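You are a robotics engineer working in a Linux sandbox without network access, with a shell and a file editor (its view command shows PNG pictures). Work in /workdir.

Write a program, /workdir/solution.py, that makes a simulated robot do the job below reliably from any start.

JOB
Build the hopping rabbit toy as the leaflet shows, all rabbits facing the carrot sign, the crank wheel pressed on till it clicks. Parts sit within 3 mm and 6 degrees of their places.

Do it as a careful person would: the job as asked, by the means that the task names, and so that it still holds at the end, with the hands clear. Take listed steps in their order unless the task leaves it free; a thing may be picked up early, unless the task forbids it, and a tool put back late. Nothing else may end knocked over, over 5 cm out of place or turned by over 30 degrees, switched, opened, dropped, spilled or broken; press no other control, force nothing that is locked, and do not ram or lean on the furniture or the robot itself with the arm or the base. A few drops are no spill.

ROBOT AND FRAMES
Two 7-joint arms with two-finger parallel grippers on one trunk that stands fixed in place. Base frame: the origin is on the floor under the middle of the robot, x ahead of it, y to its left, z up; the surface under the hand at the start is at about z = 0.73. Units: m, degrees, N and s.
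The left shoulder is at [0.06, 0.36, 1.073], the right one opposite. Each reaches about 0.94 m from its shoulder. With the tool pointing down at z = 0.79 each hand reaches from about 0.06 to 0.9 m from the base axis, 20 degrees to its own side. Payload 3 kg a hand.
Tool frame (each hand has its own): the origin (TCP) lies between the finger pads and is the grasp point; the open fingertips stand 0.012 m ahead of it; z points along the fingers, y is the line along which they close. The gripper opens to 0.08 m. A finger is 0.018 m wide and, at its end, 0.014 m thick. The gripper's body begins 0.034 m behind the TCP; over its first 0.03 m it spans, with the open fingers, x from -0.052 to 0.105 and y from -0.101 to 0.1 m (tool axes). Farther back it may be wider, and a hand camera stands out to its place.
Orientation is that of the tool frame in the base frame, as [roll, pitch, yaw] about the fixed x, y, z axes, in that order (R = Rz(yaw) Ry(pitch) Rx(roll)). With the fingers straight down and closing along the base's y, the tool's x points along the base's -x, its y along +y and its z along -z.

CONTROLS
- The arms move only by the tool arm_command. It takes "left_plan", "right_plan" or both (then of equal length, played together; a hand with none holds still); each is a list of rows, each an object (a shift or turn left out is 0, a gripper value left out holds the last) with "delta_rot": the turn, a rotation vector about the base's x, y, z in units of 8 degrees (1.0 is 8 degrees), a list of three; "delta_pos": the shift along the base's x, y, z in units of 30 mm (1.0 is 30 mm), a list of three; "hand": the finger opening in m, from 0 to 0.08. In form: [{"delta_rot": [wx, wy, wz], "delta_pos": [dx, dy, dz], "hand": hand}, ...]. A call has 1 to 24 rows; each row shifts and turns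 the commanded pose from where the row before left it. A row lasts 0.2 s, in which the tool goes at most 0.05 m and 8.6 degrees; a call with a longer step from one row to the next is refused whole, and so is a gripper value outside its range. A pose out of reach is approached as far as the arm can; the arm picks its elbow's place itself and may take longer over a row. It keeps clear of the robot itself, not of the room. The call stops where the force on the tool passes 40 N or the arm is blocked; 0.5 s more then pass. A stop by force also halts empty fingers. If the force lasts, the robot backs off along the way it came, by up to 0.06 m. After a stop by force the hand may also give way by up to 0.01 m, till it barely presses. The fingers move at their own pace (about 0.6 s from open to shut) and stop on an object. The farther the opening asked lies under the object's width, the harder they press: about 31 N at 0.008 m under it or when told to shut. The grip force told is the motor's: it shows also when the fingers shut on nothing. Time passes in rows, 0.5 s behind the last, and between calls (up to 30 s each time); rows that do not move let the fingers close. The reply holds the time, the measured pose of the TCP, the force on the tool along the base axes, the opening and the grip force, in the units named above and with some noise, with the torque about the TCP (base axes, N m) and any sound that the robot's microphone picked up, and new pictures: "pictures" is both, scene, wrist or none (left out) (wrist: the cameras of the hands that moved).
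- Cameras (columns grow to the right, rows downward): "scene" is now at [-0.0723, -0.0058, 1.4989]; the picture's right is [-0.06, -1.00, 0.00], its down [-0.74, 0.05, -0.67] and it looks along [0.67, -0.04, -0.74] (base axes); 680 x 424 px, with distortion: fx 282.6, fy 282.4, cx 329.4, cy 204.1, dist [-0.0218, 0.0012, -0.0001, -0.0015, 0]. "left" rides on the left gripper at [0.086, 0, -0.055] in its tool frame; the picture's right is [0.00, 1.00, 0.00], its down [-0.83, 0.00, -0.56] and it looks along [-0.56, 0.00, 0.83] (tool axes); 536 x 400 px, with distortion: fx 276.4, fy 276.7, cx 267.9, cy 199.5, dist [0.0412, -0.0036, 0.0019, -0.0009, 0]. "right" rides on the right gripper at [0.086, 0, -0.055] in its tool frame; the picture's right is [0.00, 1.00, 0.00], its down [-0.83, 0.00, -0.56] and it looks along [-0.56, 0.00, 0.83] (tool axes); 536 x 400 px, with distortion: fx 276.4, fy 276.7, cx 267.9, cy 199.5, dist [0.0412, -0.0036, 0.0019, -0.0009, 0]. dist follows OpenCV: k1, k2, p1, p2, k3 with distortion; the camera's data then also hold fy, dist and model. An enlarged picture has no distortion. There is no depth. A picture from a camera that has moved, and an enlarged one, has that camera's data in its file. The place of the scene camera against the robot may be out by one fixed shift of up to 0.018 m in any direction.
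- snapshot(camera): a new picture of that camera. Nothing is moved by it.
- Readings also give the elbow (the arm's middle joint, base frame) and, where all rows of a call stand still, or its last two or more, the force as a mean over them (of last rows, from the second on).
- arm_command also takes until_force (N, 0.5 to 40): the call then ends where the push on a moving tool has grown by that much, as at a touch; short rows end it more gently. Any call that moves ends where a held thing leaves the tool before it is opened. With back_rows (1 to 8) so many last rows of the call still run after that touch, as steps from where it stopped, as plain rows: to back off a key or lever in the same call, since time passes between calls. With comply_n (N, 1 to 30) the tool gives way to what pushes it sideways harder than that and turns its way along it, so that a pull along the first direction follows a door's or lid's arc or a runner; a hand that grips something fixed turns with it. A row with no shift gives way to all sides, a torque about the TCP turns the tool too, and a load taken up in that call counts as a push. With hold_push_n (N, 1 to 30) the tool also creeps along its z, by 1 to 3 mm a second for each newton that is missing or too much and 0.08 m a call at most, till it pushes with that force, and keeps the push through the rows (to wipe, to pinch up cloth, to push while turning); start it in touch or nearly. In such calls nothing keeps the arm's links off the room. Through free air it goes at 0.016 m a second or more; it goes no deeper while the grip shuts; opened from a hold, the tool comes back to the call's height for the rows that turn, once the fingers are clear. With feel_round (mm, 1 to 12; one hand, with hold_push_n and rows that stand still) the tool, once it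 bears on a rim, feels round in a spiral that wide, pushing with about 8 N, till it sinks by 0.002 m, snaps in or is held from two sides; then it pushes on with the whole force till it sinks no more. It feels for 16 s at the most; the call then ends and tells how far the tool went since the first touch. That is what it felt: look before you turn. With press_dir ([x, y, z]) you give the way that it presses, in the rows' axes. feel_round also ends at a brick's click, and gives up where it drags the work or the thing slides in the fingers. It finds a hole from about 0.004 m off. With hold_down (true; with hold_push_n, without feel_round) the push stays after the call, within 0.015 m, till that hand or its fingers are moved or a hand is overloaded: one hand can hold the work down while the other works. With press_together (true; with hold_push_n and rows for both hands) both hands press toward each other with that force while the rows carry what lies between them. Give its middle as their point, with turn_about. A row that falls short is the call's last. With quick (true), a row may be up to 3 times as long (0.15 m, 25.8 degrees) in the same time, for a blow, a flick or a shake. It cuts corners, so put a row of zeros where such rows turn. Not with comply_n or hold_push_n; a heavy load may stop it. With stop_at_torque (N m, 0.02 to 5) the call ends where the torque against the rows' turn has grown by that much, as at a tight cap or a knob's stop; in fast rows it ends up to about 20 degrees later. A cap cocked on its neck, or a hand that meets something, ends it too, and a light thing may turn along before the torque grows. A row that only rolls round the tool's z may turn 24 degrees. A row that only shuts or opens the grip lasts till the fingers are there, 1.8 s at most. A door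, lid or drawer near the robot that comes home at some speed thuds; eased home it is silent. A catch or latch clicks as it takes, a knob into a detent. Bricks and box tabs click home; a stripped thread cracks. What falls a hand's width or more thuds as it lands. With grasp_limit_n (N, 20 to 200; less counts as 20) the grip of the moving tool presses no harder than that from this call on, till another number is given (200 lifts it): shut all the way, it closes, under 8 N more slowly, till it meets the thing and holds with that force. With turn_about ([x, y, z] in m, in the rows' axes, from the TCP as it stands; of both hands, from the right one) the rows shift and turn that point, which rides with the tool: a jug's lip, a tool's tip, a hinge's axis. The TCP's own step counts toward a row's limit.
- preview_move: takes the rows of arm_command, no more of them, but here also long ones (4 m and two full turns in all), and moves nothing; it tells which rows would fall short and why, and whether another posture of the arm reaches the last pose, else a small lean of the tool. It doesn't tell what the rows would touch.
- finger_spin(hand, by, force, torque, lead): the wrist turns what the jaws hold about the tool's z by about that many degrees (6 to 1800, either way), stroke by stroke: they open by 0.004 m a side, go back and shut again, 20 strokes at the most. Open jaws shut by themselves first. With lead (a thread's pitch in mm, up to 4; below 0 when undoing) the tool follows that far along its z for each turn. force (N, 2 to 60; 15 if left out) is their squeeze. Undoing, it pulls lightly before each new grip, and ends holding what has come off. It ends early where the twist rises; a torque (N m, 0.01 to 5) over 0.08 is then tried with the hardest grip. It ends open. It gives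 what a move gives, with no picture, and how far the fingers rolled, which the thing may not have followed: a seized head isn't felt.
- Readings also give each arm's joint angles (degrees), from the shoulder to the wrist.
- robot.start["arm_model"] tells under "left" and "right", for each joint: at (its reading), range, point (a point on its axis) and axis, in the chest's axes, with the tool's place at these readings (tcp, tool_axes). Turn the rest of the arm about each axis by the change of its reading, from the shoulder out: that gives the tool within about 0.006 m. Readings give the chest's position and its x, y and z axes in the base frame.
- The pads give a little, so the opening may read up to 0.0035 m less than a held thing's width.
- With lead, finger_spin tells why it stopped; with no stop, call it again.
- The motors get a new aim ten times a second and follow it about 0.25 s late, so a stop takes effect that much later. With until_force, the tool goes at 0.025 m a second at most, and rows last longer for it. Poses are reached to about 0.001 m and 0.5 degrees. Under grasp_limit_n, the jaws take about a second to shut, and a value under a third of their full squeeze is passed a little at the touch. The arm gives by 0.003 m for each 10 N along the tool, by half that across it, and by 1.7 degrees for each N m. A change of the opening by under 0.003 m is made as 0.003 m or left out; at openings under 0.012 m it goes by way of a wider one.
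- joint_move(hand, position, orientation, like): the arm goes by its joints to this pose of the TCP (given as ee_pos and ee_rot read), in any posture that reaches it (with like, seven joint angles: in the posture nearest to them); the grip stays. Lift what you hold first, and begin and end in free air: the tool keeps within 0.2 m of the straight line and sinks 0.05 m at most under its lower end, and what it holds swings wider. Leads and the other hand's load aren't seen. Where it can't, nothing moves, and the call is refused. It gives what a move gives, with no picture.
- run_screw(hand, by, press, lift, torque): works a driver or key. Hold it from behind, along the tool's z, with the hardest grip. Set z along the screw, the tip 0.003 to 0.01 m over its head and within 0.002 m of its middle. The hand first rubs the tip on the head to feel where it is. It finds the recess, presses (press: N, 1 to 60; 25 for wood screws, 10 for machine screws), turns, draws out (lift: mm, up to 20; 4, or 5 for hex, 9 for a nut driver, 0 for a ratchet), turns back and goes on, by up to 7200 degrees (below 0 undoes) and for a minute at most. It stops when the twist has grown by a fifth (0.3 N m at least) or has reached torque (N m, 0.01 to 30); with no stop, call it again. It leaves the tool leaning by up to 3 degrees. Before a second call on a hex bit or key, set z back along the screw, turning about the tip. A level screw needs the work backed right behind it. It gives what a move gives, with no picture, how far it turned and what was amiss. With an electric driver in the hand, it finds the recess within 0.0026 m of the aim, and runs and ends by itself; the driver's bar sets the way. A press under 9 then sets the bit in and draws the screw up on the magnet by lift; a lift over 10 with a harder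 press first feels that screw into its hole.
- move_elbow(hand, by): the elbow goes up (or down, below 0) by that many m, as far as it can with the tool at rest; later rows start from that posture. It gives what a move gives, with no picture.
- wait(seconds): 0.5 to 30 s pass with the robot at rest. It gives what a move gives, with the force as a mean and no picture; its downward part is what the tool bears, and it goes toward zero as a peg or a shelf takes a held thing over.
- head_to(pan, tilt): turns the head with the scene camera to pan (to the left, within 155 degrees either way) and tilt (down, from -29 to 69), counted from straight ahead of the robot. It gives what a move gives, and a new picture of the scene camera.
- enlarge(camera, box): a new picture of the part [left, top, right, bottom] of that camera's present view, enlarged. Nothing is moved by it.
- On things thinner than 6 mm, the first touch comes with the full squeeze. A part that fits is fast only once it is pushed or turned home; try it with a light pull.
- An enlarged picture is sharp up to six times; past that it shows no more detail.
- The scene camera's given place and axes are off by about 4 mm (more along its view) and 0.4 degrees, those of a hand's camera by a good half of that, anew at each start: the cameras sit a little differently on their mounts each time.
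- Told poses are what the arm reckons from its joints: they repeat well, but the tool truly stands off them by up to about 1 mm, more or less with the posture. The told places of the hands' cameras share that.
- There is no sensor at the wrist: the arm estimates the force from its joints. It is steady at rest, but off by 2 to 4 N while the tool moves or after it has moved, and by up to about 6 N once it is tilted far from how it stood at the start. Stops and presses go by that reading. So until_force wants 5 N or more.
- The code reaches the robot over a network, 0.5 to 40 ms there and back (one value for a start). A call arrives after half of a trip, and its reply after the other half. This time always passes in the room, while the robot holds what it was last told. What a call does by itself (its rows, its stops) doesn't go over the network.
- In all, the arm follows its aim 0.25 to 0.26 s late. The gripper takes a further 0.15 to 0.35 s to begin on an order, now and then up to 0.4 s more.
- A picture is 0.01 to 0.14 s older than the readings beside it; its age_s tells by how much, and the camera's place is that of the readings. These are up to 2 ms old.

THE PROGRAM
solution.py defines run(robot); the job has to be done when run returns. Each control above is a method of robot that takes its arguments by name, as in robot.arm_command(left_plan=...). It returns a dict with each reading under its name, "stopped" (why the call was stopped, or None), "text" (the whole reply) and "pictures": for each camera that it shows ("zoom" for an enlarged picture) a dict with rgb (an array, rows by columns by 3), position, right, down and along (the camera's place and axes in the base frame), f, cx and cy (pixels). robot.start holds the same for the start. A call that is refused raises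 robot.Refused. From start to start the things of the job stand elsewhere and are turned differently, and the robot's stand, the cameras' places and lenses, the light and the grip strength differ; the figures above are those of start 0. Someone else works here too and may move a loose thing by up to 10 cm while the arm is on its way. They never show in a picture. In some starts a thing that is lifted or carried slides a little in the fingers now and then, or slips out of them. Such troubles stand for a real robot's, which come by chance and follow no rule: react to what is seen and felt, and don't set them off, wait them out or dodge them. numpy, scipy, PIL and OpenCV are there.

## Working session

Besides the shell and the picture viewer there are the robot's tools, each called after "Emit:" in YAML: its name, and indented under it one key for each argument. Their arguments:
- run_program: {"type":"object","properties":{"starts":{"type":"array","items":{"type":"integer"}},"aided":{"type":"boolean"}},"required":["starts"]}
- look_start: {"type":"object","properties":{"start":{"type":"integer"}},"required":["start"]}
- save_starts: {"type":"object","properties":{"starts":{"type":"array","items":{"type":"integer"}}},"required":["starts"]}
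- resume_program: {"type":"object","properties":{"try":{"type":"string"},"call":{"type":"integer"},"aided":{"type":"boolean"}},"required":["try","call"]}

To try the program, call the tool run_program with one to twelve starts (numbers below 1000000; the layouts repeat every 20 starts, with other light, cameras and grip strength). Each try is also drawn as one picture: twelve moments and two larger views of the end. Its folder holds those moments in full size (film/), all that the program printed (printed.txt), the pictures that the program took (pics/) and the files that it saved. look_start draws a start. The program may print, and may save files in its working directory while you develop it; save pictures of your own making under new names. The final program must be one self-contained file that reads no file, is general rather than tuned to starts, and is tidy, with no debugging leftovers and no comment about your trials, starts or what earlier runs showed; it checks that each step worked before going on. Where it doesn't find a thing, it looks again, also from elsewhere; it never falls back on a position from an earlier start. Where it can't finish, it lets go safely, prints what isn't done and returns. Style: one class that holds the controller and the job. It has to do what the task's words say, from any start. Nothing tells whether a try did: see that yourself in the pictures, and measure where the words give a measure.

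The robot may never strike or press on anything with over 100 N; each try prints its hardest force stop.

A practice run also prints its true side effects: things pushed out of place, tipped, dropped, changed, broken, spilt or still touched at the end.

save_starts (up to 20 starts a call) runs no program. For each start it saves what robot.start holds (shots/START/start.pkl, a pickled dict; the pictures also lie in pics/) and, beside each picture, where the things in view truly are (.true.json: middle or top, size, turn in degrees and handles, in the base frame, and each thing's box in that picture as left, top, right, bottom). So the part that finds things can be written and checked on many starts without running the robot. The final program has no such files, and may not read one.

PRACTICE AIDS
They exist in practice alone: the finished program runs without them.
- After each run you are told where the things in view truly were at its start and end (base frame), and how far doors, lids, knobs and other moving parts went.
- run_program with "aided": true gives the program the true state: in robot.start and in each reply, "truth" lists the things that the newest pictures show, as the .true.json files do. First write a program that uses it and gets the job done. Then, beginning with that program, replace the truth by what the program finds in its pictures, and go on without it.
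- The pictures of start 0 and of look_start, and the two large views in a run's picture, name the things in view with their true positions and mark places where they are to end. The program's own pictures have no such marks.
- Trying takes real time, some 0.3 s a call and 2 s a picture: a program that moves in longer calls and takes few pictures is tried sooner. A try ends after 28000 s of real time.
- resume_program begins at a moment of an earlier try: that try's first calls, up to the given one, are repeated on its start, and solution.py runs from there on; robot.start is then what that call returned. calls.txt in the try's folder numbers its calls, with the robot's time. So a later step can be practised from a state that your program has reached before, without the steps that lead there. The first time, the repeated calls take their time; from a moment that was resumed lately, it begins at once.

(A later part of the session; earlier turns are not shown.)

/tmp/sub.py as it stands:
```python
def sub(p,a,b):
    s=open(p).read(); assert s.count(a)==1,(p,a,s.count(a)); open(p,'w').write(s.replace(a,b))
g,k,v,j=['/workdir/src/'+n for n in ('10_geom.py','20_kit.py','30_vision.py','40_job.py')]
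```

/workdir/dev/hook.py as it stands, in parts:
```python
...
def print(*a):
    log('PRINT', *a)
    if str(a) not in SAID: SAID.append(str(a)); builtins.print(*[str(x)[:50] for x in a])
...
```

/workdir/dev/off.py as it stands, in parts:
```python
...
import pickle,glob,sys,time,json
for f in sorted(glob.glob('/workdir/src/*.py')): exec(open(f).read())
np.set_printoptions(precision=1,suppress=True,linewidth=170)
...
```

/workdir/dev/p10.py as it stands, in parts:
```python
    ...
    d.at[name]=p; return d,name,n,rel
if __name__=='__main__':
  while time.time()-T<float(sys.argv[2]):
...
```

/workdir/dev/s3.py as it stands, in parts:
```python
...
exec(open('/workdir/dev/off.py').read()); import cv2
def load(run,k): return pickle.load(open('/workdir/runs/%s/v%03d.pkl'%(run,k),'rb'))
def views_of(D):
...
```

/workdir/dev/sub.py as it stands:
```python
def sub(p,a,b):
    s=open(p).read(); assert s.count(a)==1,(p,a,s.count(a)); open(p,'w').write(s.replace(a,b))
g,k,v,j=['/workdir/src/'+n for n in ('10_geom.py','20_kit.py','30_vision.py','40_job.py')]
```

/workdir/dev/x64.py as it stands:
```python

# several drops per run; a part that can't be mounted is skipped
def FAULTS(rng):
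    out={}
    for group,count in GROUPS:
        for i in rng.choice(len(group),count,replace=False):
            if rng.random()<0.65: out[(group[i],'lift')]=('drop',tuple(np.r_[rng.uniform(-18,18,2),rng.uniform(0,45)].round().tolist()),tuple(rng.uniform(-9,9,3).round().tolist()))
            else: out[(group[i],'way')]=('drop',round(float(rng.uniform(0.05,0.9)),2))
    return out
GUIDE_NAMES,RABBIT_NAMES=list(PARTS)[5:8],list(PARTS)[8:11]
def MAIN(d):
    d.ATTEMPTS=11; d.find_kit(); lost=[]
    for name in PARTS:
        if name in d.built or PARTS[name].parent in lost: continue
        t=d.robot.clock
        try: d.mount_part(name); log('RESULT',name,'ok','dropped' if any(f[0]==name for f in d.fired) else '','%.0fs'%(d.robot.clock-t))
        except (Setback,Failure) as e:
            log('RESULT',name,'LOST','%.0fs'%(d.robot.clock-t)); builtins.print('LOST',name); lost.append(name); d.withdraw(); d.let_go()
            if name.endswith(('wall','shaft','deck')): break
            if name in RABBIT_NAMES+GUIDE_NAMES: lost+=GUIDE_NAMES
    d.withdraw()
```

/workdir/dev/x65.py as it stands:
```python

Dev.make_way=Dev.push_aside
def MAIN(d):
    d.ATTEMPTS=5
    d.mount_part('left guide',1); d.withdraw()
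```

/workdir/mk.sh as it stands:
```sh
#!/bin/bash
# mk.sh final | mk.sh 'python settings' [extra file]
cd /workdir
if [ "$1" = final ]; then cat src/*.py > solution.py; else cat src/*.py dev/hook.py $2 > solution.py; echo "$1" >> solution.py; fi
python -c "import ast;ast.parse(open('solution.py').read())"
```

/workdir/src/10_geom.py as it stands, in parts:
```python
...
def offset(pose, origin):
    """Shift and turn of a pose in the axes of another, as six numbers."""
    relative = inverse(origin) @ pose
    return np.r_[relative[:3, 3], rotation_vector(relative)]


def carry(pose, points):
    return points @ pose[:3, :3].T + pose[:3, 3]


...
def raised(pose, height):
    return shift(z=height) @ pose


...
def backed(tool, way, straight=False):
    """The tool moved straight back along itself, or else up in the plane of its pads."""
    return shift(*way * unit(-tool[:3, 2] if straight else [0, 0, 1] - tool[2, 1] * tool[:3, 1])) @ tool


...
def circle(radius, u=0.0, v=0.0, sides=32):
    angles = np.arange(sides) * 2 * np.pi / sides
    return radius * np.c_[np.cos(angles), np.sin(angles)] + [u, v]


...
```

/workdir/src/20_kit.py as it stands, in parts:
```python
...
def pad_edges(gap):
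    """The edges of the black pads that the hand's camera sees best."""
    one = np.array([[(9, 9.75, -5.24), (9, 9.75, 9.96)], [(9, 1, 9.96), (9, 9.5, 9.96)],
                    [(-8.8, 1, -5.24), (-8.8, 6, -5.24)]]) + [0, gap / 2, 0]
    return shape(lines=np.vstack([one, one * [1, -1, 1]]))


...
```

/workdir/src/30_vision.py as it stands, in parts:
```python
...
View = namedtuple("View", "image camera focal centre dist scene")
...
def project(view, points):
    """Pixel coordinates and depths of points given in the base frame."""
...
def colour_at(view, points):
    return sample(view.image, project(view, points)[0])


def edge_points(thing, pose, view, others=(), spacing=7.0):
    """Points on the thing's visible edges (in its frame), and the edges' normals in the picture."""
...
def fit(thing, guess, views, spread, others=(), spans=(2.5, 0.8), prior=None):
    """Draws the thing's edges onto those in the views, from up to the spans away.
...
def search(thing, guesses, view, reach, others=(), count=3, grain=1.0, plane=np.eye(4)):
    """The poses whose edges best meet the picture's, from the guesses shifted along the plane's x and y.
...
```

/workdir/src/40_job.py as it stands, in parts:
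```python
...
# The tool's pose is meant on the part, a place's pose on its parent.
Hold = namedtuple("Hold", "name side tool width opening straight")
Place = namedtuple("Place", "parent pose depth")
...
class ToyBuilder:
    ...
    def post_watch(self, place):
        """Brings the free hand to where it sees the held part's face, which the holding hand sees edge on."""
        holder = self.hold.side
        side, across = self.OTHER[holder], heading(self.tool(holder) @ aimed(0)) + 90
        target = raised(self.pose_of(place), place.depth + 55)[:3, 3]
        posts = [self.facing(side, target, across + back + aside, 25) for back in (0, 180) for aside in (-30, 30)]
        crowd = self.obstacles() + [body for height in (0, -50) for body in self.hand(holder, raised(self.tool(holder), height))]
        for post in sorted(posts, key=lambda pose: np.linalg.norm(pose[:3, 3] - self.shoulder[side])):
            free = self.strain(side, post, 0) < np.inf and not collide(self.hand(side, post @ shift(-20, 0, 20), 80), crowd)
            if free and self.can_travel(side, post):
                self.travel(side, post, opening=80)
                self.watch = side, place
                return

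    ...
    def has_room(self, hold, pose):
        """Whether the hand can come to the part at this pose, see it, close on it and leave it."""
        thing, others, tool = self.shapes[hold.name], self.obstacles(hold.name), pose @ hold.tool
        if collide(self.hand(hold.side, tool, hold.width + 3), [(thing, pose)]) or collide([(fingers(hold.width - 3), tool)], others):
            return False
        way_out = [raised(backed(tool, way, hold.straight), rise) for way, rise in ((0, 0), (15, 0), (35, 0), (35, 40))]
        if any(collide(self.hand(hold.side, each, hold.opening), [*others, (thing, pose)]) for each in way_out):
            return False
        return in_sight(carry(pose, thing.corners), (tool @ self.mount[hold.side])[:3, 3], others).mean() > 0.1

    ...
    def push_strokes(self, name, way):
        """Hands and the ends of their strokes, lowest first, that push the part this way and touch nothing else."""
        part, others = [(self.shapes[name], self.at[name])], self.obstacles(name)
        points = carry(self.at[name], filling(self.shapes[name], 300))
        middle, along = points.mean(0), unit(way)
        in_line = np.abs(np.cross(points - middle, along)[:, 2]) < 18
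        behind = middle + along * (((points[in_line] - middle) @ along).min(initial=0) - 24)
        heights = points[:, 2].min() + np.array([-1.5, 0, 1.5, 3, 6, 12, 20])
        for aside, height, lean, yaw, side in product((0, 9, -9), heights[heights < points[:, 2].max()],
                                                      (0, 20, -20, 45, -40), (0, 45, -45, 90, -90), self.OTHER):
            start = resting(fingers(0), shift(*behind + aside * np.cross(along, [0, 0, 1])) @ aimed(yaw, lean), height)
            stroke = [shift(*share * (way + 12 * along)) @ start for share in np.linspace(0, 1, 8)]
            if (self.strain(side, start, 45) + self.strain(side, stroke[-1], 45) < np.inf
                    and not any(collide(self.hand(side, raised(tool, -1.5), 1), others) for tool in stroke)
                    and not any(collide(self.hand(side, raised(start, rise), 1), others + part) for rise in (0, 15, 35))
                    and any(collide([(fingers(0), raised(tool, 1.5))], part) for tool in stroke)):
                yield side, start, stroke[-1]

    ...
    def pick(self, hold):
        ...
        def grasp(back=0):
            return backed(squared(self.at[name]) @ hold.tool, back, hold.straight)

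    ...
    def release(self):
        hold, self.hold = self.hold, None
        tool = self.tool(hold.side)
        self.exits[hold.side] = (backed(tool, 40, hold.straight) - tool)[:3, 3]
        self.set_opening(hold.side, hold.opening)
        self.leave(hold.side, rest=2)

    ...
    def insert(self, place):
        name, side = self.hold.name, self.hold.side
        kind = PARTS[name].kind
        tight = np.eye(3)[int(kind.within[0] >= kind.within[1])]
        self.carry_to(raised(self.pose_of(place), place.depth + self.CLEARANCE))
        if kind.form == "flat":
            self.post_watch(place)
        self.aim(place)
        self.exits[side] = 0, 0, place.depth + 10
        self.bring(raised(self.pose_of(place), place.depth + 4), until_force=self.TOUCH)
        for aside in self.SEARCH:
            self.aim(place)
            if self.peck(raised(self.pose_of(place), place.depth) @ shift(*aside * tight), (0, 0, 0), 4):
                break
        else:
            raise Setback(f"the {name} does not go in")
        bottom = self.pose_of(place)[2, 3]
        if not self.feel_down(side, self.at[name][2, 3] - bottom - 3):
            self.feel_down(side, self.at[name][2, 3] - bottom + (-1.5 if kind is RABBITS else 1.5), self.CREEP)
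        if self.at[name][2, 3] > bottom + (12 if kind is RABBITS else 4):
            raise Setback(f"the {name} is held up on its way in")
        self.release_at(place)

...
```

View /workdir/pics/t.png

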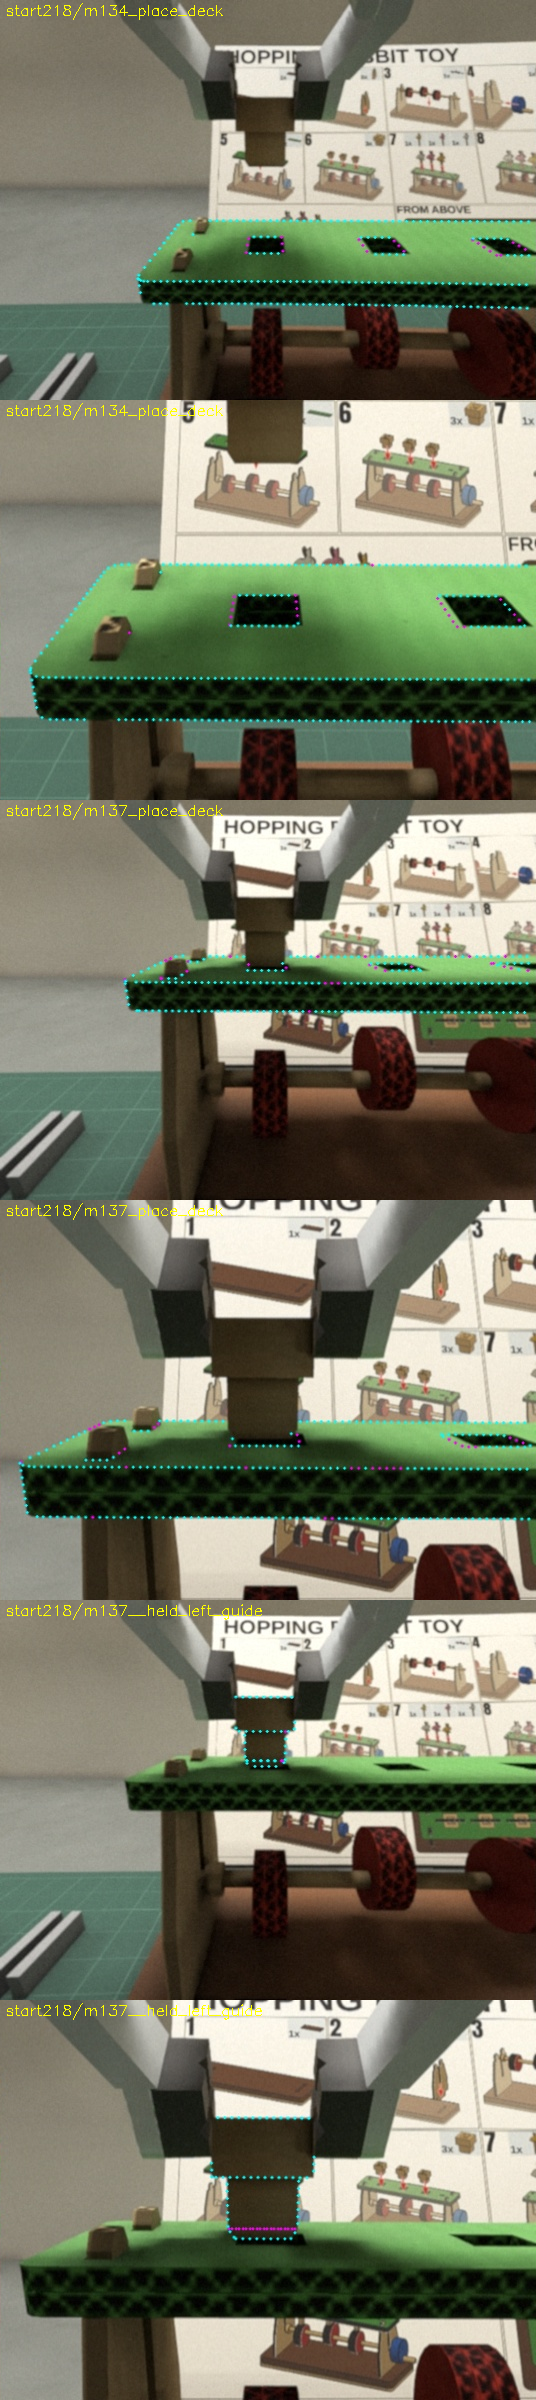

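```bash
cd /workdir && cat > /tmp/ed.py <<'E'
exec(open('dev/sub.py').read())
sub(j,'"name side tool width opening straight"','"name side tool width opening pinch"')
sub(j,'backed(tool, way, hold.straight), rise)','backed(tool, way, hold.pinch), rise)')
sub(j,'back, hold.straight)','back, hold.pinch)')
sub(j,'backed(tool, 40, hold.straight)','backed(tool, 40, hold.pinch)')
sub(j,'''        if kind.form == "flat":
            self.post_watch(place)''','''        if kind.form == "flat" or self.hold.pinch:
            self.post_watch(place)''')
sub(j,'''"""Brings the free hand to where it sees the held part's face, which the holding hand sees edge on."""''','''"""Brings the free hand to where it sees the held part across the holding hand's line of sight."""''')
sub(j,'''"""Hands and the ends of their strokes, lowest first, that push the part this way and touch nothing else."""''','''"""Hands and the ends of their strokes that push the part this way and touch nothing else."""''')
E
python /tmp/ed.py; grep -n straight src/*.py dev/hook.py; sed -n '370,373p;428,431p' runs/049_start218/calls.txt; wc -l runs/049_start218/calls.txt; ls runs/049_start218/state*
```

```text
src/10_geom.py:90:def backed(tool, way, straight=False):
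src/10_geom.py:91:    """The tool moved straight back along itself, or else up in the plane of its pads."""
src/10_geom.py:92:    return shift(*way * unit(-tool[:3, 2] if straight else [0, 0, 1] - tool[2, 1] * tool[:3, 1])) @ tool
src/30_vision.py:274:    """The mat and the table beside it, redrawn as if the camera looked straight down; NaN where they are not in sight."""
src/40_job.py:127:        """How far the straight way between two poses must be lifted to clear everything."""
src/40_job.py:810:        """Turns the crank's handle straight down by closing the fingers loosely round it."""
370 537.0 s arm_command
371 538.0 s wait
372 542.0 s arm_command
373 542.0 s snapshot
428 664.2 s snapshot
429 664.3 s enlarge
430 669.9 s arm_command
431 670.8 s arm_command
583 runs/049_start218/calls.txt
runs/049_start218/state_371.pkl
runs/049_start218/state_391.pkl
runs/049_start218/state_429.pkl
runs/049_start218/state_549.pkl
runs/049_start218/state_565.pkl
```

```bash
cd /workdir && ./mk.sh "RESUME='/workdir/runs/049_start218/state_429.pkl'" dev/x65.py
```

```text
(no output)
```

Emit:
resume_program:
  try: "runs/049_start218"
  call: 429
  aided: true

```text
start 218: the program ran to its end; ended at 821 s after 109 calls; force stops 0; side effects: none; picture: runs/050_start218/film.png
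truly, at the start (base frame, m): end wall middle [0.635, 0.14, 0.804], turned -90.0 degrees; end wall middle [0.635, 0.195, 0.804], turned -90.0 degrees; cam shaft middle [0.52, -0.057, 0.779], turned -146.0 degrees; grass deck middle [0.443, -0.05, 0.765], turned -90.0 degrees; guide block middle [0.495, -0.235, 0.763], turned -90.0 degrees; white hopping rabbit middle [0.495, 0.12, 0.807], turned -90.0 degrees; guide block middle [0.495, -0.29, 0.763], turned -90.0 degrees; pink hopping rabbit middle [0.495, 0.192, 0.807], turned -90.0 degrees; guide block middle [0.495, -0.345, 0.763], turned -90.0 degrees; yellow hopping rabbit middle [0.495, 0.264, 0.807], turned -90.0 degrees; carrot sign middle [0.635, -0.34, 0.787], turned -90.0 degrees; crank wheel middle [0.635, -0.259, 0.772], turned 163.0 degrees; toy plinth middle [0.625, -0.05, 0.759], turned -90.0 degrees; cam toy board middle [0.565, -0.05, 0.757], turned -90.0 degrees; cam toy leaflet middle [0.857, -0.127, 0.863], turned -90.0 degrees
truly, at the end (base frame, m): end wall middle [0.625, -0.15, 0.811], turned -90.0 degrees; end wall middle [0.625, 0.051, 0.811], turned -90.0 degrees; cam shaft middle [0.625, -0.057, 0.804], turned 156.0 degrees; grass deck middle [0.625, -0.049, 0.855], turned -90.0 degrees; guide block middle [0.625, 0.017, 0.859], turned 0.0 degrees; white hopping rabbit middle [0.495, 0.12, 0.807], turned -90.0 degrees; guide block middle [0.495, -0.29, 0.763], turned -90.0 degrees; pink hopping rabbit middle [0.495, 0.192, 0.807], turned -90.0 degrees; guide block middle [0.495, -0.345, 0.763], turned -90.0 degrees; yellow hopping rabbit middle [0.495, 0.264, 0.807], turned -90.0 degrees; carrot sign middle [0.635, -0.34, 0.787], turned -90.0 degrees; crank wheel middle [0.624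, -0.181, 0.806], turned 0.0 degrees
the left guide does not sit right; trying again
built 7 calls 538 clock 820.7
```

```bash
cd /workdir; dev/lg 050_start218 170 | awk '/PLAN left guide/{p=1} p' | grep -v '^ move' | head -70
```

```text
 PLAN left guide left w 22 tcp [-10.4 -0. 28.9] lean/yaw 53 45 -> 38 -0 to deck [0. 66. -4.] 29.6s
 v132 c454 pick left guide +0 moved [-1.02 -2.33 0.92 0.02 0.12 0.32] match 0.77 true [1.1 1.3 1.8]
 v133 c457 pick left guide +0 moved [0.32 -0.01 -0.05 -0.01 -0.08 0.05] match 0.79 true [1.1 1.3 1.5]
UNWIND left 95 [112. -71. -122. 96. -26. 90. 48.] [94. -46. -83. 108. -45. 82. 23.]
 preview every row is in reach
 v134 c467 measure_place deck +0 moved [1.67 1.16 -1.65 -0.01 -0.21 -0.25] match 0.91 true [0.6 1.2 -1.4]
 v135 c469 set_right deck +0 moved [-1.68 -1.77 1.7 0.11 -0.01 0.07] match 0.94 true None
 v135 c469 measure_held left guide +0 moved [1.95 0.13 -0.76 0.13 -0.58 0.02] match 0.60 true [-0.1 0.9 -0.8]
 v136 c472 measure_place deck +0 moved [1.22 0.35 0.02 0.07 0.09 0.1] match 0.87 true [1.8 1.5 -1.3]
 v137 c474 set_right deck +0 moved [-2.31 -2.37 1.46 0.03 -0.04 -0.03] match 0.92 true None
 v137 c474 measure_held left guide +0 moved [-0.31 -0.02 -0. -0.08 0.33 0.01] match 0.75 true [-0.5 0. -1.]
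 v139 c479 set_right deck +0 moved [-1.52 -3.39 0.75 0.05 -0.02 -0.02] match 0.93 true None
 v139 c479 measure_held left guide +0 moved [1.05 -0.01 0.03 -0. -0.33 -0.01] match 0.74 true [0. 0.9 -0.6]
 PECK left guide False
 v140 c482 measure_place deck +0 moved [0.29 0.02 0.31 0.02 0.08 0.01] match 0.86 true [2.1 1.5 -1.]
 v141 c484 set_right deck +0 moved [-2.19 -2.63 1.32 0.05 -0.04 -0.07] match 0.92 true None
 v141 c484 measure_held left guide +0 moved [-0.23 -0.04 0.03 -0.05 0.33 -0.02] match 0.78 true [0.2 0.7 -1.2]
 v143 c489 set_right deck +0 moved [-1.98 -2.87 1. 0.06 -0.03 -0.06] match 0.93 true None
 v143 c489 measure_held left guide +0 moved [0.41 0.03 -0.07 0.03 -0.15 -0.] match 0.70 true [0.6 0.7 -0.7]
 PECK left guide False
 v144 c492 measure_place deck +0 moved [0.02 -0.08 -0.2 -0.01 -0.01 -0.12] match 0.85 true [2.1 1.5 -1.2]
 v145 c494 set_right deck +0 moved [-2.23 -2.43 1.46 0.02 -0.04 -0.03] match 0.93 true None
 v145 c494 measure_held left guide +0 moved [-0.41 -0.01 0.14 -0.02 -0.14 0.] match 0.80 true [0. 0.3 -1.]
 v147 c499 set_right deck +0 moved [-0.78 -0.64 1.07 0.11 0.01 -0.07] match 0.92 true None
 v147 c499 measure_held left guide +0 moved [0.25 0.05 0.01 0.05 -0.07 0.01] match 0.81 true [-0.1 0.6 -1.5]
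 PECK left guide True
 v149 c507 set_right deck +0 moved [-2.66 -2.54 1.34 -0.12 -0.04 0.18] match 0.95 true None
 v149 c507 check left guide +0 moved [-2.39 -0.81 -0.28 -0.03 0.02 0.53] match 0.98 true [-0.7 0.3 -0.9]
PRINT the left guide does not sit right; trying again
== RECOVER left guide 1 call 507
UNWIND left 95 [149. -53. -107. 121. -107. 58. 100.] [94. -46. -82. 109. -46. 82. 23.]
 v150 c514 resurvey mat +6 moved [-0.41 0.62 -0.09 0.02 0.02 -0.03] match 0.87 true None
 v150 c514 resurvey plinth +5 moved [-3.14 -1.25 0.73 -0.07 0.11 0.31] match 0.80 true [-0.6 1.3 -0.5]
UNWIND left 95 [147. -40. -98. 114. -44. 67. 48.] [94. -46. -83. 109. -46. 82. 23.]
UNWIND left 40 [94. -46. -83. 108. -45. 82. 22.] [94. -46. -82. 109. -46. 82. 22.]
 v151 c523 set_right mat +12 moved [0.32 -0.37 0.25 0.04 -0.02 -0.02] match 0.87 true None
 SIGHT v151 left guide right 5.0s [60. 66. 109.]** [60. 66. 109.]**
 v155 c532 set_right mat +12 moved [-0.46 -0.32 -0.35 -0.04 0.03 -0.1] match 0.85 true None
 CONFIRM v156 left guide 17.8s match 0.55 [60.32 66.47 96.34 0.35 -0.63 -0.25] true [-0.9 0.6 0.1]
UNWIND left 40 [94. -45. -82. 109. -45. 82. 23.] [94. -46. -82. 109. -46. 82. 23.]
```

```bash
cd /workdir && ./mk.sh "GROUPS=[(GUIDE_NAMES,1),(RABBIT_NAMES,3)]" dev/x64.py
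```

```text
(no output)
```

Emit:
run_program:
  starts: [201,204]
  aided: true

```text
start 201: the program ran to its end; ended at 961 s after 707 calls; force stops 0; side effects: none; picture: runs/051_start201/film.png
truly, at the start (base frame, m): end wall middle [0.735, 0.19, 0.804], turned -90.0 degrees; end wall middle [0.735, 0.245, 0.804], turned -90.0 degrees; cam shaft middle [0.62, -0.007, 0.779], turned -146.0 degrees; grass deck middle [0.543, 0.0, 0.765], turned -90.0 degrees; guide block middle [0.595, -0.185, 0.763], turned -90.0 degrees; white hopping rabbit middle [0.595, 0.171, 0.807], turned -90.0 degrees; guide block middle [0.595, -0.24, 0.763], turned -90.0 degrees; pink hopping rabbit middle [0.595, 0.243, 0.807], turned -90.0 degrees; guide block middle [0.595, -0.295, 0.763], turned -90.0 degrees; yellow hopping rabbit middle [0.595, 0.315, 0.807], turned -90.0 degrees; carrot sign middle [0.735, -0.29, 0.787], turned -90.0 degrees; crank wheel middle [0.735, -0.209, 0.772], turned 163.0 degrees; cam toy board middle [0.665, 0.0, 0.757], turned -90.0 degrees; toy plinth middle [0.725, 0.0, 0.759], turned -90.0 degrees
truly, at the end (base frame, m): end wall middle [0.725, -0.1, 0.811], turned -90.0 degrees; end wall middle [0.725, 0.1, 0.811], turned -90.0 degrees; cam shaft middle [0.725, -0.007, 0.804], turned 1.0 degrees; grass deck middle [0.725, 0.001, 0.855], turned -90.0 degrees; guide block middle [0.724, 0.067, 0.859], turned -90.0 degrees; white hopping rabbit middle [0.724, 0.067, 0.875], turned -90.0 degrees; guide block middle [0.725, 0.012, 0.859], turned -90.0 degrees; pink hopping rabbit middle [0.645, 0.083, 0.754], turned 157.0 degrees; guide block middle [0.725, -0.041, 0.859], turned -90.0 degrees; yellow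 hopping rabbit middle [0.725, -0.041, 0.886], turned -90.0 degrees; carrot sign middle [0.725, -0.081, 0.884], turned -90.0 degrees; crank wheel middle [0.726, -0.131, 0.806], turned -180.0 degrees
the middle guide slipped out of the fingers; tryin
the yellow rabbit has slid in the fingers; trying 
the pink rabbit slipped out of the fingers; trying
the white rabbit slipped out of the fingers; tryin
no hand can take the pink rabbit from where it was
the left arm was stopped: stopped in row 24 (left 
LOST pink rabbit
built 12 calls 707 clock 960.6

start 204: the program ran to its end; ended at 346 s after 245 calls; force stops 0; side effects: none; picture: runs/051_start204/film.png
truly, at the start (base frame, m): end wall middle [0.685, 0.24, 0.804], turned -90.0 degrees; end wall middle [0.685, 0.295, 0.804], turned -90.0 degrees; cam shaft middle [0.57, 0.043, 0.779], turned -146.0 degrees; grass deck middle [0.493, 0.05, 0.765], turned -90.0 degrees; guide block middle [0.545, -0.135, 0.763], turned -90.0 degrees; white hopping rabbit middle [0.545, 0.22, 0.807], turned -90.0 degrees; guide block middle [0.545, -0.19, 0.763], turned -90.0 degrees; pink hopping rabbit middle [0.545, 0.292, 0.807], turned -90.0 degrees; guide block middle [0.545, -0.245, 0.763], turned -90.0 degrees; yellow hopping rabbit middle [0.545, 0.364, 0.807], turned -90.0 degrees; carrot sign middle [0.685, -0.24, 0.787], turned -90.0 degrees; crank wheel middle [0.685, -0.159, 0.772], turned 163.0 degrees; cam toy board middle [0.615, 0.05, 0.757], turned -90.0 degrees; toy plinth middle [0.675, 0.05, 0.759], turned -90.0 degrees
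truly, at the end (base frame, m): end wall middle [0.593, 0.541, 0.784], turned -90.0 degrees; end wall middle [0.685, 0.295, 0.804], turned -90.0 degrees; cam shaft middle [0.57, 0.043, 0.779], turned -146.0 degrees; grass deck middle [0.493, 0.05, 0.765], turned -90.0 degrees; guide block middle [0.545, -0.135, 0.763], turned -90.0 degrees; white hopping rabbit middle [0.545, 0.22, 0.807], turned -90.0 degrees; guide block middle [0.545, -0.19, 0.763], turned -90.0 degrees; pink hopping rabbit middle [0.545, 0.292, 0.807], turned -90.0 degrees; guide block middle [0.545, -0.245, 0.763], turned -90.0 degrees; yellow hopping rabbit middle [0.545, 0.364, 0.807], turned -90.0 degrees; carrot sign middle [0.685, -0.24, 0.787], turned -90.0 degrees; crank wheel middle [0.685, -0.159, 0.772], turned 163.0 degrees
the plinth is not where it should be; trying again
the right wall is not where it should be; trying a
the mat is not where it should be; trying again
the right wall has slid in the fingers; trying aga
LOST right wall
built 1 calls 245 clock 346.2
```

```bash
cd /workdir; dev/lg 051_start204 170 | head -70
```

```text
FAULTS {('right guide', 'lift'): ('drop', (-8.0, -10.0, 45.0), (9.0, 6.0, 2.0)), ('white rabbit', 'lift'): ('drop', (-9.0, 16.0, 3.0), (-5.0, 5.0, 7.0)), ('pink rabbit', 
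 move c1 t2 l err [-0.4 0.4 -0.1] F [0.6, -0.2, 1.5] gap 80.0 at [569. 246. 980.] q [5 2 8 130 0 48 13]
 move c1 t2 r err [-0.3 -0.3 -0.2] F [0.4, 0.0, -0.2] gap 80.0 at [569. -155. 980.] q [17 6 5 125 -1 49 22]
calib left [2.73 -1.95 -2.51 0.02 0.08 -0.02]
calib right [5.77 -3.94 -2.6 -0.02 0.07 0.09]
 v004 c9 set_right mat +13 moved [-5.96 -1.4 6.64 -0.09 -0. -0.19] match 0.83 true None
== right wall call 11 t 2
 PLAN right wall left w 5 tcp [-17. 0. 82.7] lean/yaw 0 0 -> 0 0 to plinth [0. -100. 7.] 0.1s
 move c12 t8 r err [-0.2 0. 0.5] F [1.1, -0.4, -1.5] gap 80.0 at [620. -434. 1100.] q [2 2 -9 112 0 66 -8]
 move c13 t10 l err [0.3 -0.1 0.] F [0.7, 0.0, 0.2] gap 23.2 at [660. 246. 884.] q [5 25 6 114 -4 41 13]
 v006 c15 pick right wall +0 moved [2.03 -5.37 -1.28 -0.19 0. -0.72] match 0.68 true [-6.2 0.7 5.1]
 move c16 t14 l err [0. -0.1 -0.3] F [0.1, 0.0, 1.0] gap 23.2 at [662. 241. 838.] q [6 30 5 113 -5 37 13]
 v007 c18 pick right wall +0 moved [0.78 -0.12 -0.28 -0.16 0.09 0.23] match 0.87 true [-5.4 0.7 4.8]
 move c19 t15 l err [0. -0.1 -0.2] F [0.1, 0.0, 1.2] gap 4.8 at [662. 241. 838.] q [6 30 5 113 -5 37 13]
 move c20 t17 l err [0.1 0.3 0.] F [0.1, -0.4, -1.4] gap 4.8 seat [12.01 284.82 23.52 0. 0.1 -0.92] q [6 27 6 113 -4 40 13]
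 move c21 t20 l err [0.1 0.3 0.3] F [-0.1, -0.3, 0.1] gap 4.8 seat [0.2 -0.03 51.38 -0.2 -0.1 -0.12] q [27 40 10 86 -8 54 38]
 preview every row is in reach
 move c23 t23 r err [0.2 -0.7 0.1] F [1.2, 1.1, -0.9] gap 80.0 at [583. -202. 988.] q [14 0 1 136 36 30 -74]
 v008 c25 measure_place plinth +0 moved [7.79 -5.44 -5.85 -0.08 -0.06 -0.02] match 0.98 true [-0.4 0.5 0.5]
 v009 c27 set_right plinth +0 moved [-2.91 -4.03 0.31 0.47 0.01 0.02] match 0.57 true None
PRINT the plinth is not where it should be; trying again
== RECOVER right wall 1 call 27
 move c28 t27 r err [-0.6 -0.8 -0.8] F [0.6, 0.1, -1.4] gap 80.0 at [619. -435. 1099.] q [1 2 -9 112 0 66 -8]
 move c29 t29 l err [-0.5 0.1 0.4] F [1.0, -0.1, 0.5] gap 4.8 seat [-0.39 -0.19 51.38 -0.12 -0.04 -0.1] q [27 43 9 83 -8 55 38]
 preview every row is in reach
 move c31 t33 r err [0.9 -1.1 -0.4] F [1.9, 1.2, -1.4] gap 80.0 at [591. -208. 982.] q [13 2 2 135 37 30 -76]
 v010 c33 measure_place plinth +0 moved [-0.21 -0.38 -0.24 -0.06 -0.05 0.01] match 0.97 true [-0.6 0.1 0.3]
 v011 c35 set_right plinth +0 moved [-0.01 -4.6 0.71 0.42 0.01 0.] match 0.53 true None
PRINT the plinth is not where it should be; trying again
== RECOVER right wall 2 call 35
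 move c36 t38 l err [-0. 0.3 0.6] F [1.2, -0.9, 1.3] gap 4.8 seat [-90.52 596.19 98.48 0.35 0.11 0.19] q [-10 9 -10 128 2 42 -22]
 move c37 t40 r err [-0.2 0. 0.4] F [0.5, 0.5, -0.6] gap 80.0 at [561. 3. 1011.] q [30 16 7 107 -2 58 18]
 v012 c39 resurvey mat +11 moved [-1.63 -2.85 -0.03 0.07 0.05 -0.02] match 0.93 true None
 v012 c39 resurvey plinth +0 moved [-6.11 2.14 -0.03 -0. -0.01 -0.12] match 0.64 true [-6.7 2.3 0.2]
 move c40 t45 r err [0.5 -0.8 0.2] F [0.5, 0.7, -1.5] gap 80.0 at [620. -438. 1100.] q [5 2 -13 112 0 66 -8]
 move c41 t50 l err [-0.8 -1. 0.1] F [0.2, 0.2, 0.0] gap 4.8 seat [-1. -1.06 50.99 0.05 0.22 0.01] q [27 42 10 85 -8 54 39]
 preview every row is in reach
 move c43 t54 r err [0.2 -0.2 0.2] F [1.2, 0.1, -1.6] gap 80.0 at [584. -205. 982.] q [17 1 -3 136 37 30 -75]
 v013 c45 measure_place plinth +0 moved [6.09 -2.12 0.01 0.01 0.04 0.12] match 0.97 true [-0.7 0.1 0.3]
 v014 c47 set_right plinth +0 moved [-0.15 -4.6 0.78 0.4 0.01 0.01] match 0.53 true None
PRINT the plinth is not where it should be; trying again
== RECOVER right wall 3 call 47
 move c48 t59 l err [-2.3 -0.4 0.] F [0.3, -0.2, 1.7] gap 4.8 seat [-93.98 591.89 98.41 0.04 0.08 -0.12] q [-10 9 -10 129 2 42 -22]
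 move c49 t62 r err [0.1 -0.5 0.4] F [-0.5, 0.5, -1.7] gap 80.0 at [561. 2. 1011.] q [37 15 -2 108 1 57 15]
 v015 c51 resurvey mat +11 moved [0.04 -0.39 -0.11 -0. 0.02 0.07] match 0.93 true None
 v015 c51 resurvey plinth +0 moved [-6.08 1.83 -0.03 -0. -0.01 -0.06] match 0.62 true [-6.7 2. 0.2]
 move c52 t66 r err [-0.9 0.3 0.1] F [0.7, -0.2, -1.0] gap 80.0 at [619. -437. 1100.] q [12 2 -21 112 1 66 -9]
 move c53 t70 l err [0.3 0.1 -0.3] F [1.4, 0.4, -0.8] gap 4.8 seat [6.94 290.65 53.33 0.15 0.19 0.14] q [8 24 3 114 -2 42 12]
 preview every row is in reach
 move c55 t74 r err [-1.1 0.2 0.2] F [1.2, 0.8, -0.6] gap 80.0 at [590. 85. 984.] q [36 21 4 111 17 26 -35]
 v016 c57 measure_place mat +0 moved [3.22 -2.32 0.23 -0.03 -0.01 0.11] match 0.46 true None
 v017 c59 set_right mat +0 moved [-0.93 -1.46 -3.35 0.1 0.05 -0.22] match 0.63 true None
 v017 c59 measure_held right wall +0 moved [-0.96 -0.29 -0.34 -0.19 0.06 -0.94] match 0.58 true [-6.6 0.1 4.7]
PRINT the right wall is not where it should be; trying again
== RECOVER right wall 4 call 59
 move c60 t79 l err [0.4 0. 0.3] F [-0.4, 0.1, 0.7] gap 4.8 seat [-83.95 587.87 98.67 0.15 0.09 0.14] q [-10 9 -9 129 2 42 -21]
 move c61 t82 r err [0.3 0. 0.2] F [0.8, 0.9, -0.4] gap 80.0 at [555. 4. 1011.] q [45 15 -9 108 3 57 14]
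 v018 c63 resurvey mat +11 moved [0.08 0.26 0.04 0.06 -0.01 -0.02] match 0.68 true None
 v018 c63 resurvey plinth +0 moved [0.24 0.14 -0.01 -0. -0.01 -0.07] match 0.64 true [-6.5 2.1 0.2]
 move c64 t90 r err [0.9 0.4 -0.2] F [1.2, 0.7, -0.5] gap 80.0 at [621. -439. 1100.] q [19 2 -28 112 1 66 -9]
 move c65 t93 l err [0.3 -0.5 -0.3] F [2.0, -0.6, 0.7] gap 4.8 seat [9.48 287.92 53.73 0.15 0.21 0.21] q [8 24 3 113 -2 43 13]
 preview every row is in reach
 move c67 t98 r err [1. 0.5 -0.5] F [1.1, 1.9, -1.0] gap 80.0 at [595. 84. 984.] q [43 22 -4 110 23 26 -39]
 v019 c69 measure_place mat +0 moved [5.5 -0.63 -5.33 -0.45 0.07 -0.29] match 0.88 true None
 v020 c71 set_right mat +0 moved [-3. -2.4 -0.94 0.48 0.05 0.01] match 0.73 true None
 v020 c71 measure_held right wall +0 moved [0.7 -0.1 -1.09 -0.13 -0.15 -0.61] match 0.60 true [-6.1 0.4 3.6]
 move c72 t102 l err [0.3 0.9 0.2] F [-0.4, -0.5, 1.8] gap 4.8 seat [16.1 289. 11.34 0.02 0.06 0.1] q [8 30 3 112 -2 39 13]
 v021 c74 measure_place mat +0 moved [0.05 0.33 -0.23 0.06 -0.08 -0.] match 0.86 true None
 v022 c76 set_right mat +0 moved [-3.25 1.6 -5.55 0.07 0.06 -0.04] match 0.82 true None
 v022 c76 measure_held right wall +0 moved [1.9 -0.48 -2.81 -0.35 -0.26 0.02] match 0.69 true [-3.3 0.1 1.3]
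```

View /workdir/runs/051_start204/film.png

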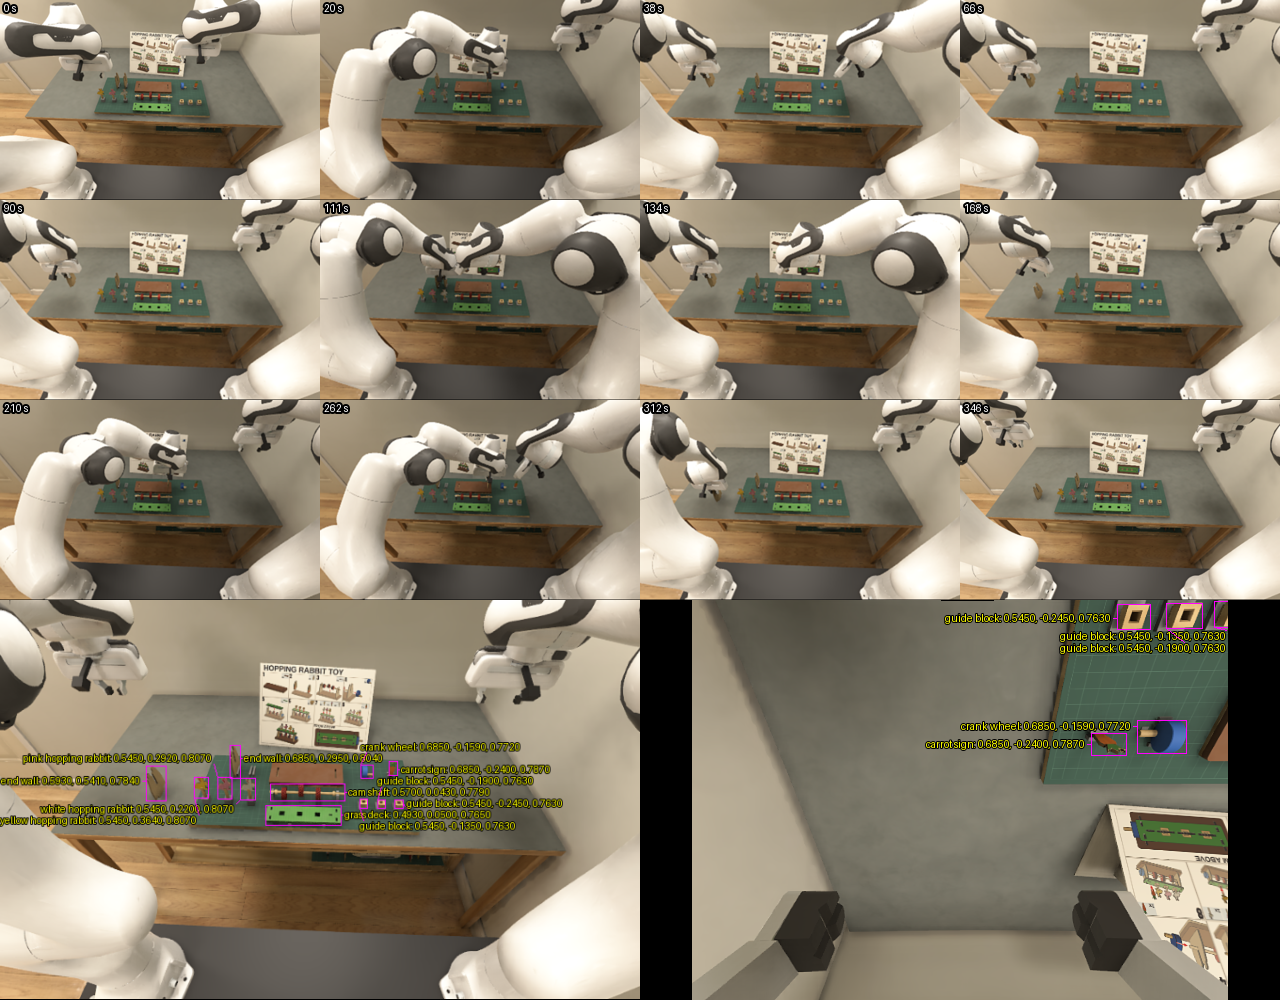

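```bash
cd /workdir && ls runs/051_start204/v00[1-5].pkl runs/051_start204/pics | head -30; cat dev/calgrid.py | head -40; grep -h '^calib' runs/0[2-5]*/log.txt | sed 's/  */ /g' | awk '{print}' | tail -130 | tr -d '[]' | awk '{printf "%s %5.1f %5.1f %5.1f | ", substr($2,1,1),$3,$4,$5; if (NR%6==0) print ""}'
```

```text
runs/051_start204/v001.pkl
runs/051_start204/v002.pkl
runs/051_start204/v003.pkl
runs/051_start204/v004.pkl
runs/051_start204/v005.pkl

runs/051_start204/pics:
000_left.json
000_left.png
000_right.json
000_right.png
000_scene.json
000_scene.png
002_left.json
002_left.png
003_zoom.json
003_zoom.png
004_zoom.json
004_zoom.png
005_left.json
005_left.png
006_right.json
006_right.png
007_zoom.json
007_zoom.png
008_zoom.json
008_zoom.png
009_right.json
009_right.png
010_left.json
import sys; sys.path.insert(0,'dev')
from util import *
from scipy.optimize import least_squares
from scipy.ndimage import map_coordinates, gaussian_filter
import glob
B=np.array([0.615,-0.05,0.75])
def adj(P,x):
    Q=dict(P); R=np.stack([P['right'],P['down'],P['along']],1)
    R=Rot.from_matrix(R).as_matrix()
    Q['position']=P['position']+R@x[:3]/1000; R=R@Rot.from_rotvec(np.radians(x[3:6])).as_matrix()
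    Q['right'],Q['down'],Q['along']=R.T; return Q
def gridpts(ox=0,oy=0,sx=20,sy=20):
    pts=[];
    for i in range(-7,9):
        for y in np.arange(-335,340,10): pts.append((0,i-0.5,y))
    for j in range(-17,18):
        for x in np.arange(-145,150,10): pts.append((1,j,x))
    return np.array(pts)
G=gridpts()
def world(G,g):
    X=np.zeros((len(G),3)); a=G[:,0]==0
    X[a,0]=G[a,1]*g[2]+g[0]; X[a,1]=G[a,2]; X[~a,1]=G[~a,1]*g[3]+g[1]; X[~a,0]=G[~a,2]
    N=np.zeros((len(G),3)); N[a,0]=1; N[~a,1]=1
    return B+X/1000,N
def measure(P,Q,g,rng):
    X,N=world(G,g); T=np.stack([N[:,1],N[:,0],N[:,2]],1)
    s=np.linspace(-rng,rng,41); t=np.linspace(-3,3,9)
    W=X[:,None,None]+(s[None,:,None,None]*N[:,None,None]+t[None,None,:,None]*T[:,None,None])/1000
    q=proj(Q,W); h,w=P['rgb'].shape[:2]
    ok=(q[...,0]>2).all((1,2))&(q[...,1]>2).all((1,2))&(q[...,0]<w-3).all((1,2))&(q[...,1]<h-3).all((1,2))&((X-Q['position'])@Q['along']>0.05)&(np.linalg.norm(X-Q['position'],axis=1)<0.36)
    im=P['rgb'].astype('f4')
    pr=np.stack([map_coordinates(im[...,c],[q[ok][...,1],q[ok][...,0]],order=1).mean(2) for c in range(3)],-1)
    green=((pr[...,1]>pr[...,0]*1.12)&(pr[...,1]<pr[...,2]*1.4)&(pr[...,1]>pr[...,2]*1.02)).all(1)
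    v=pr.sum(-1); v=v-np.linspace(v[:,:3].mean(1),v[:,-3:].mean(1),41).T
    k=v.argmax(1); good=green&(v.max(1)>15)&(k>5)&(k<35)
    wv=np.clip(v-0.4*v.max(1,keepdims=True),0,None); off=(wv*s).sum(1)/(wv.sum(1)+1e-9)
    idx=np.nonzero(ok)[0][good]
    Xm=X[idx]+N[idx]*off[good,None]/1000
    return idx,proj(Q,Xm)
def backproj(P,q):
l  -0.4  -0.1   0.8 | r   0.6   0.6   2.2 | l  -2.0  -1.0   1.0 | r  -1.6  -0.5  -4.5 | l  -2.6  -1.4   2.9 | r   1.7  -1.8   1.9 | 
l   1.9  -1.1  -0.2 | r   1.1   3.1  -2.1 | l  -1.2  -0.2  -5.6 | r   0.2  -1.1  -6.0 | l   1.2   1.6   4.6 | r   1.8  -2.7  -1.9 | 
l   0.3  -1.0   2.0 | r   0.1   0.1  -1.9 | l   0.3  -1.3   1.4 | r   1.9   0.1  -2.4 | l  -2.4   1.7   2.0 | r   2.0   0.2  -4.4 | 
l   1.4  -2.5  -1.8 | r   0.6   1.0   2.2 | l  -0.8   1.9  -3.4 | r  -2.5  -2.7   1.6 | l  -0.6  -0.6   3.1 | r   0.1   1.0  -3.4 | 
l   3.3   0.9   1.5 | r   1.1  -0.7  -1.8 | l   1.8  -0.1  -1.7 | r  -1.2   1.9  -4.7 | l  -1.7  -1.9   2.8 | r   0.3   0.2   0.6 | 
l   1.0  -1.5  -0.9 | r   0.2  -1.1  -0.6 | l   2.0  -2.7  -1.1 | r  -0.1  -0.0   0.5 | l  -1.6  -0.7   0.3 | r  -1.9  -2.3  -3.7 | 
l   0.6  -1.9  -0.5 | r  -1.0   1.8   1.9 | l   1.2  -0.4   0.0 | r   2.5  -2.3  -1.9 | l  -0.6  -3.4   0.7 | r  -1.0  -1.4  -0.5 | 
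l  -0.8  -1.5   2.0 | r   0.2  -3.9  -7.2 | l  -2.0  -1.0   1.0 | r  -1.6  -0.6  -4.4 | l   3.3   0.9   1.5 | r   1.1  -0.7  -1.8 | 
l   2.0  -2.7  -1.1 | r  -0.1  -0.0   0.5 | l   1.2  -0.4   0.0 | r   2.5  -2.3  -1.9 | l   1.5  -1.1  -2.5 | r   1.6  -2.9  -2.1 | 
l  -0.8  -1.5   2.0 | r   0.2  -3.9  -7.2 | l   3.3   0.9   1.5 | r   1.1  -0.7  -1.8 | l  -1.9  -0.7   4.8 | r  -2.2   1.3  -3.4 | 
l  -0.6  -3.4   0.7 | r  -1.0  -1.4  -0.5 | l   0.4  -2.1   2.9 | r  -1.0  -2.1   2.1 | l   1.8  -1.0  -0.3 | r   1.1   3.1  -2.2 | 
l   1.8  -2.2  -3.9 | r   1.3   2.3   1.4 | l  -0.6  -3.4   0.7 | r  -1.0  -1.4  -0.5 | l   0.4  -2.0   2.9 | r  -1.0  -2.1   2.1 | 
l   1.9  -1.1  -0.2 | r   1.2   3.1  -2.2 | l   3.3   0.9   1.5 | r   1.1  -0.7  -1.8 | l   1.1   1.1   3.0 | r   2.5   1.8   1.3 | 
l   1.0  -1.3  -2.4 | r  -1.5   2.1  -2.2 | l  -0.2   0.2  -3.8 | r  -2.0  -1.2  -3.1 | l   3.3  -0.8   0.3 | r  -0.5   3.4   1.4 | 
l   0.9  -4.5  -3.5 | r   0.7   0.6  -3.7 | l  -1.4  -1.9   3.2 | r   0.3   0.3   1.9 | l   2.3   0.0  -2.0 | r   2.1  -1.7  -1.6 | 
l  -0.7  -3.4   0.7 | r  -1.0  -1.4  -0.5 | l  -0.0   1.3  -3.8 | r   1.8   1.1  -3.0 | l  -4.0  -3.2   2.4 | r   2.3   1.0  -4.7 | 
l   0.4  -2.0   2.9 | r  -1.0  -2.1   2.1 | l   1.8  -1.0  -0.3 | r   1.1   3.1  -2.2 | l   1.8  -2.2  -3.9 | r   1.3   2.3   1.4 | 
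l  -2.0  -2.7  -3.3 | r  -1.1  -0.7  -1.0 | l   0.6  -0.1  -1.3 | r  -0.0  -0.3  -0.6 | l   1.2  -1.9   1.5 | r   0.3   0.2  -1.3 | 
l  -1.3  -0.7   2.0 | r   0.1  -1.6   0.2 | l  -0.2  -2.0  -1.8 | r   0.7  -0.0   1.7 | l   1.0   1.2   2.0 | r   2.6   0.5   0.6 | 
l   2.1  -0.5  -1.5 | r   0.6  -1.6   0.1 | l   0.2  -1.6   2.9 | r   1.4  -0.9   3.8 | l   1.9  -2.6  -1.8 | r  -0.5  -1.7   3.3 | 
l  -0.2  -1.4  -0.5 | r   0.5  -0.1   4.1 | l   1.4  -3.5   0.3 | r   0.2  -1.2  -1.3 | l  -0.5  -2.2  -3.4 | r   1.4  -1.1   1.6 | 
l  -1.4   0.1  -2.8 | r   1.9   1.4  -2.5 | l   2.7  -1.9  -2.5 | r   5.8  -3.9  -2.6 | 
```

```bash
cd /workdir && cat > dev/c1.py <<'E'
# replay calibrate from saved views: c1.py RUN
import sys,pickle,numpy as np,cv2,glob,time
exec(''.join(open(f).read() for f in sorted(glob.glob('/workdir/src/*.py'))))
np.set_printoptions(precision=2,suppress=True,linewidth=200)
def load(f):
    d=pickle.load(open(f,'rb')); return d,[View(i.astype('f4'),c,fo,ce,di,()) for i,c,fo,ce,di in d['views']]
def draw(view,thing,pose):
    im=np.clip(view.image[...,::-1]*1.8,0,255).astype('u1').copy(); pts,n=edge_points(thing,pose,view,())
    if len(pts):
        for a in project(view,carry(pose,pts))[0]: cv2.circle(im,(int(a[0]*16),int(a[1]*16)),14,(255,255,0),-1,cv2.LINE_AA,4)
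    return im
if __name__=='__main__':
    rows=[]
    for k in (1,3):
        d,views=load('runs/%s/v%03d.pkl'%(sys.argv[1],k)); tool=d['tool']; pads=pad_edges(d['gap'])
        guesses=search(pads,[raised(tool,h) for h in (-4,-2,0,2,4)],views[0],8,grain=0.3)
        black=np.array([(9,sign*(d['gap']/2+7.5),z) for sign in (1,-1) for z in (-2,2,6)])
        fits=[fit(pads,g,views,(3,3,3,.25,.25,.25),spans=(1.5,.6,.25),prior=tool) for g in guesses]
        for f in fits: print(d['side'],offset(f.pose,tool),'%.2f'%f.match,colour_at(views[0],carry(f.pose,black)).mean())
        f=max(fits,key=lambda e:e.match-colour_at(views[0],carry(e.pose,black)).mean()/200)
        rows.append(np.hstack([draw(v,pads,f.pose) for v in views]))
    cv2.imwrite('pics/t.png',np.vstack(rows))
E
python dev/c1.py 051_start204
```

```text
left [-3.03 -2.88  0.95  0.05 -0.02  0.06] 0.84 40.519096
left [-3.04 -2.88  0.95  0.06 -0.02  0.06] 0.85 40.512043
left [ 0.7  -5.14 -1.05  0.12 -0.04 -0.08] 0.72 89.60726Traceback (most recent call last):
  File "/workdir/dev/c1.py", line 21, in <module>
    rows.append(np.hstack([draw(v,pads,f.pose) for v in views]))
                ~~~~~~~~~^^^^^^^^^^^^^^^^^^^^^^^^^^^^^^^^^^^^^^
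    return _nx.concatenate(arrs, 1, dtype=dtype, casting=casting)
           ~~~~~~~~~~~~~~~^^^^^^^^^^^^^^^^^^^^^^^^^^^^^^^^^^^^^^^
ValueError: all the input array dimensions except for the concatenation axis must match exactly, but along dimension 0, the array at index 0 has size 400 and the array at index 1 has size 396
```

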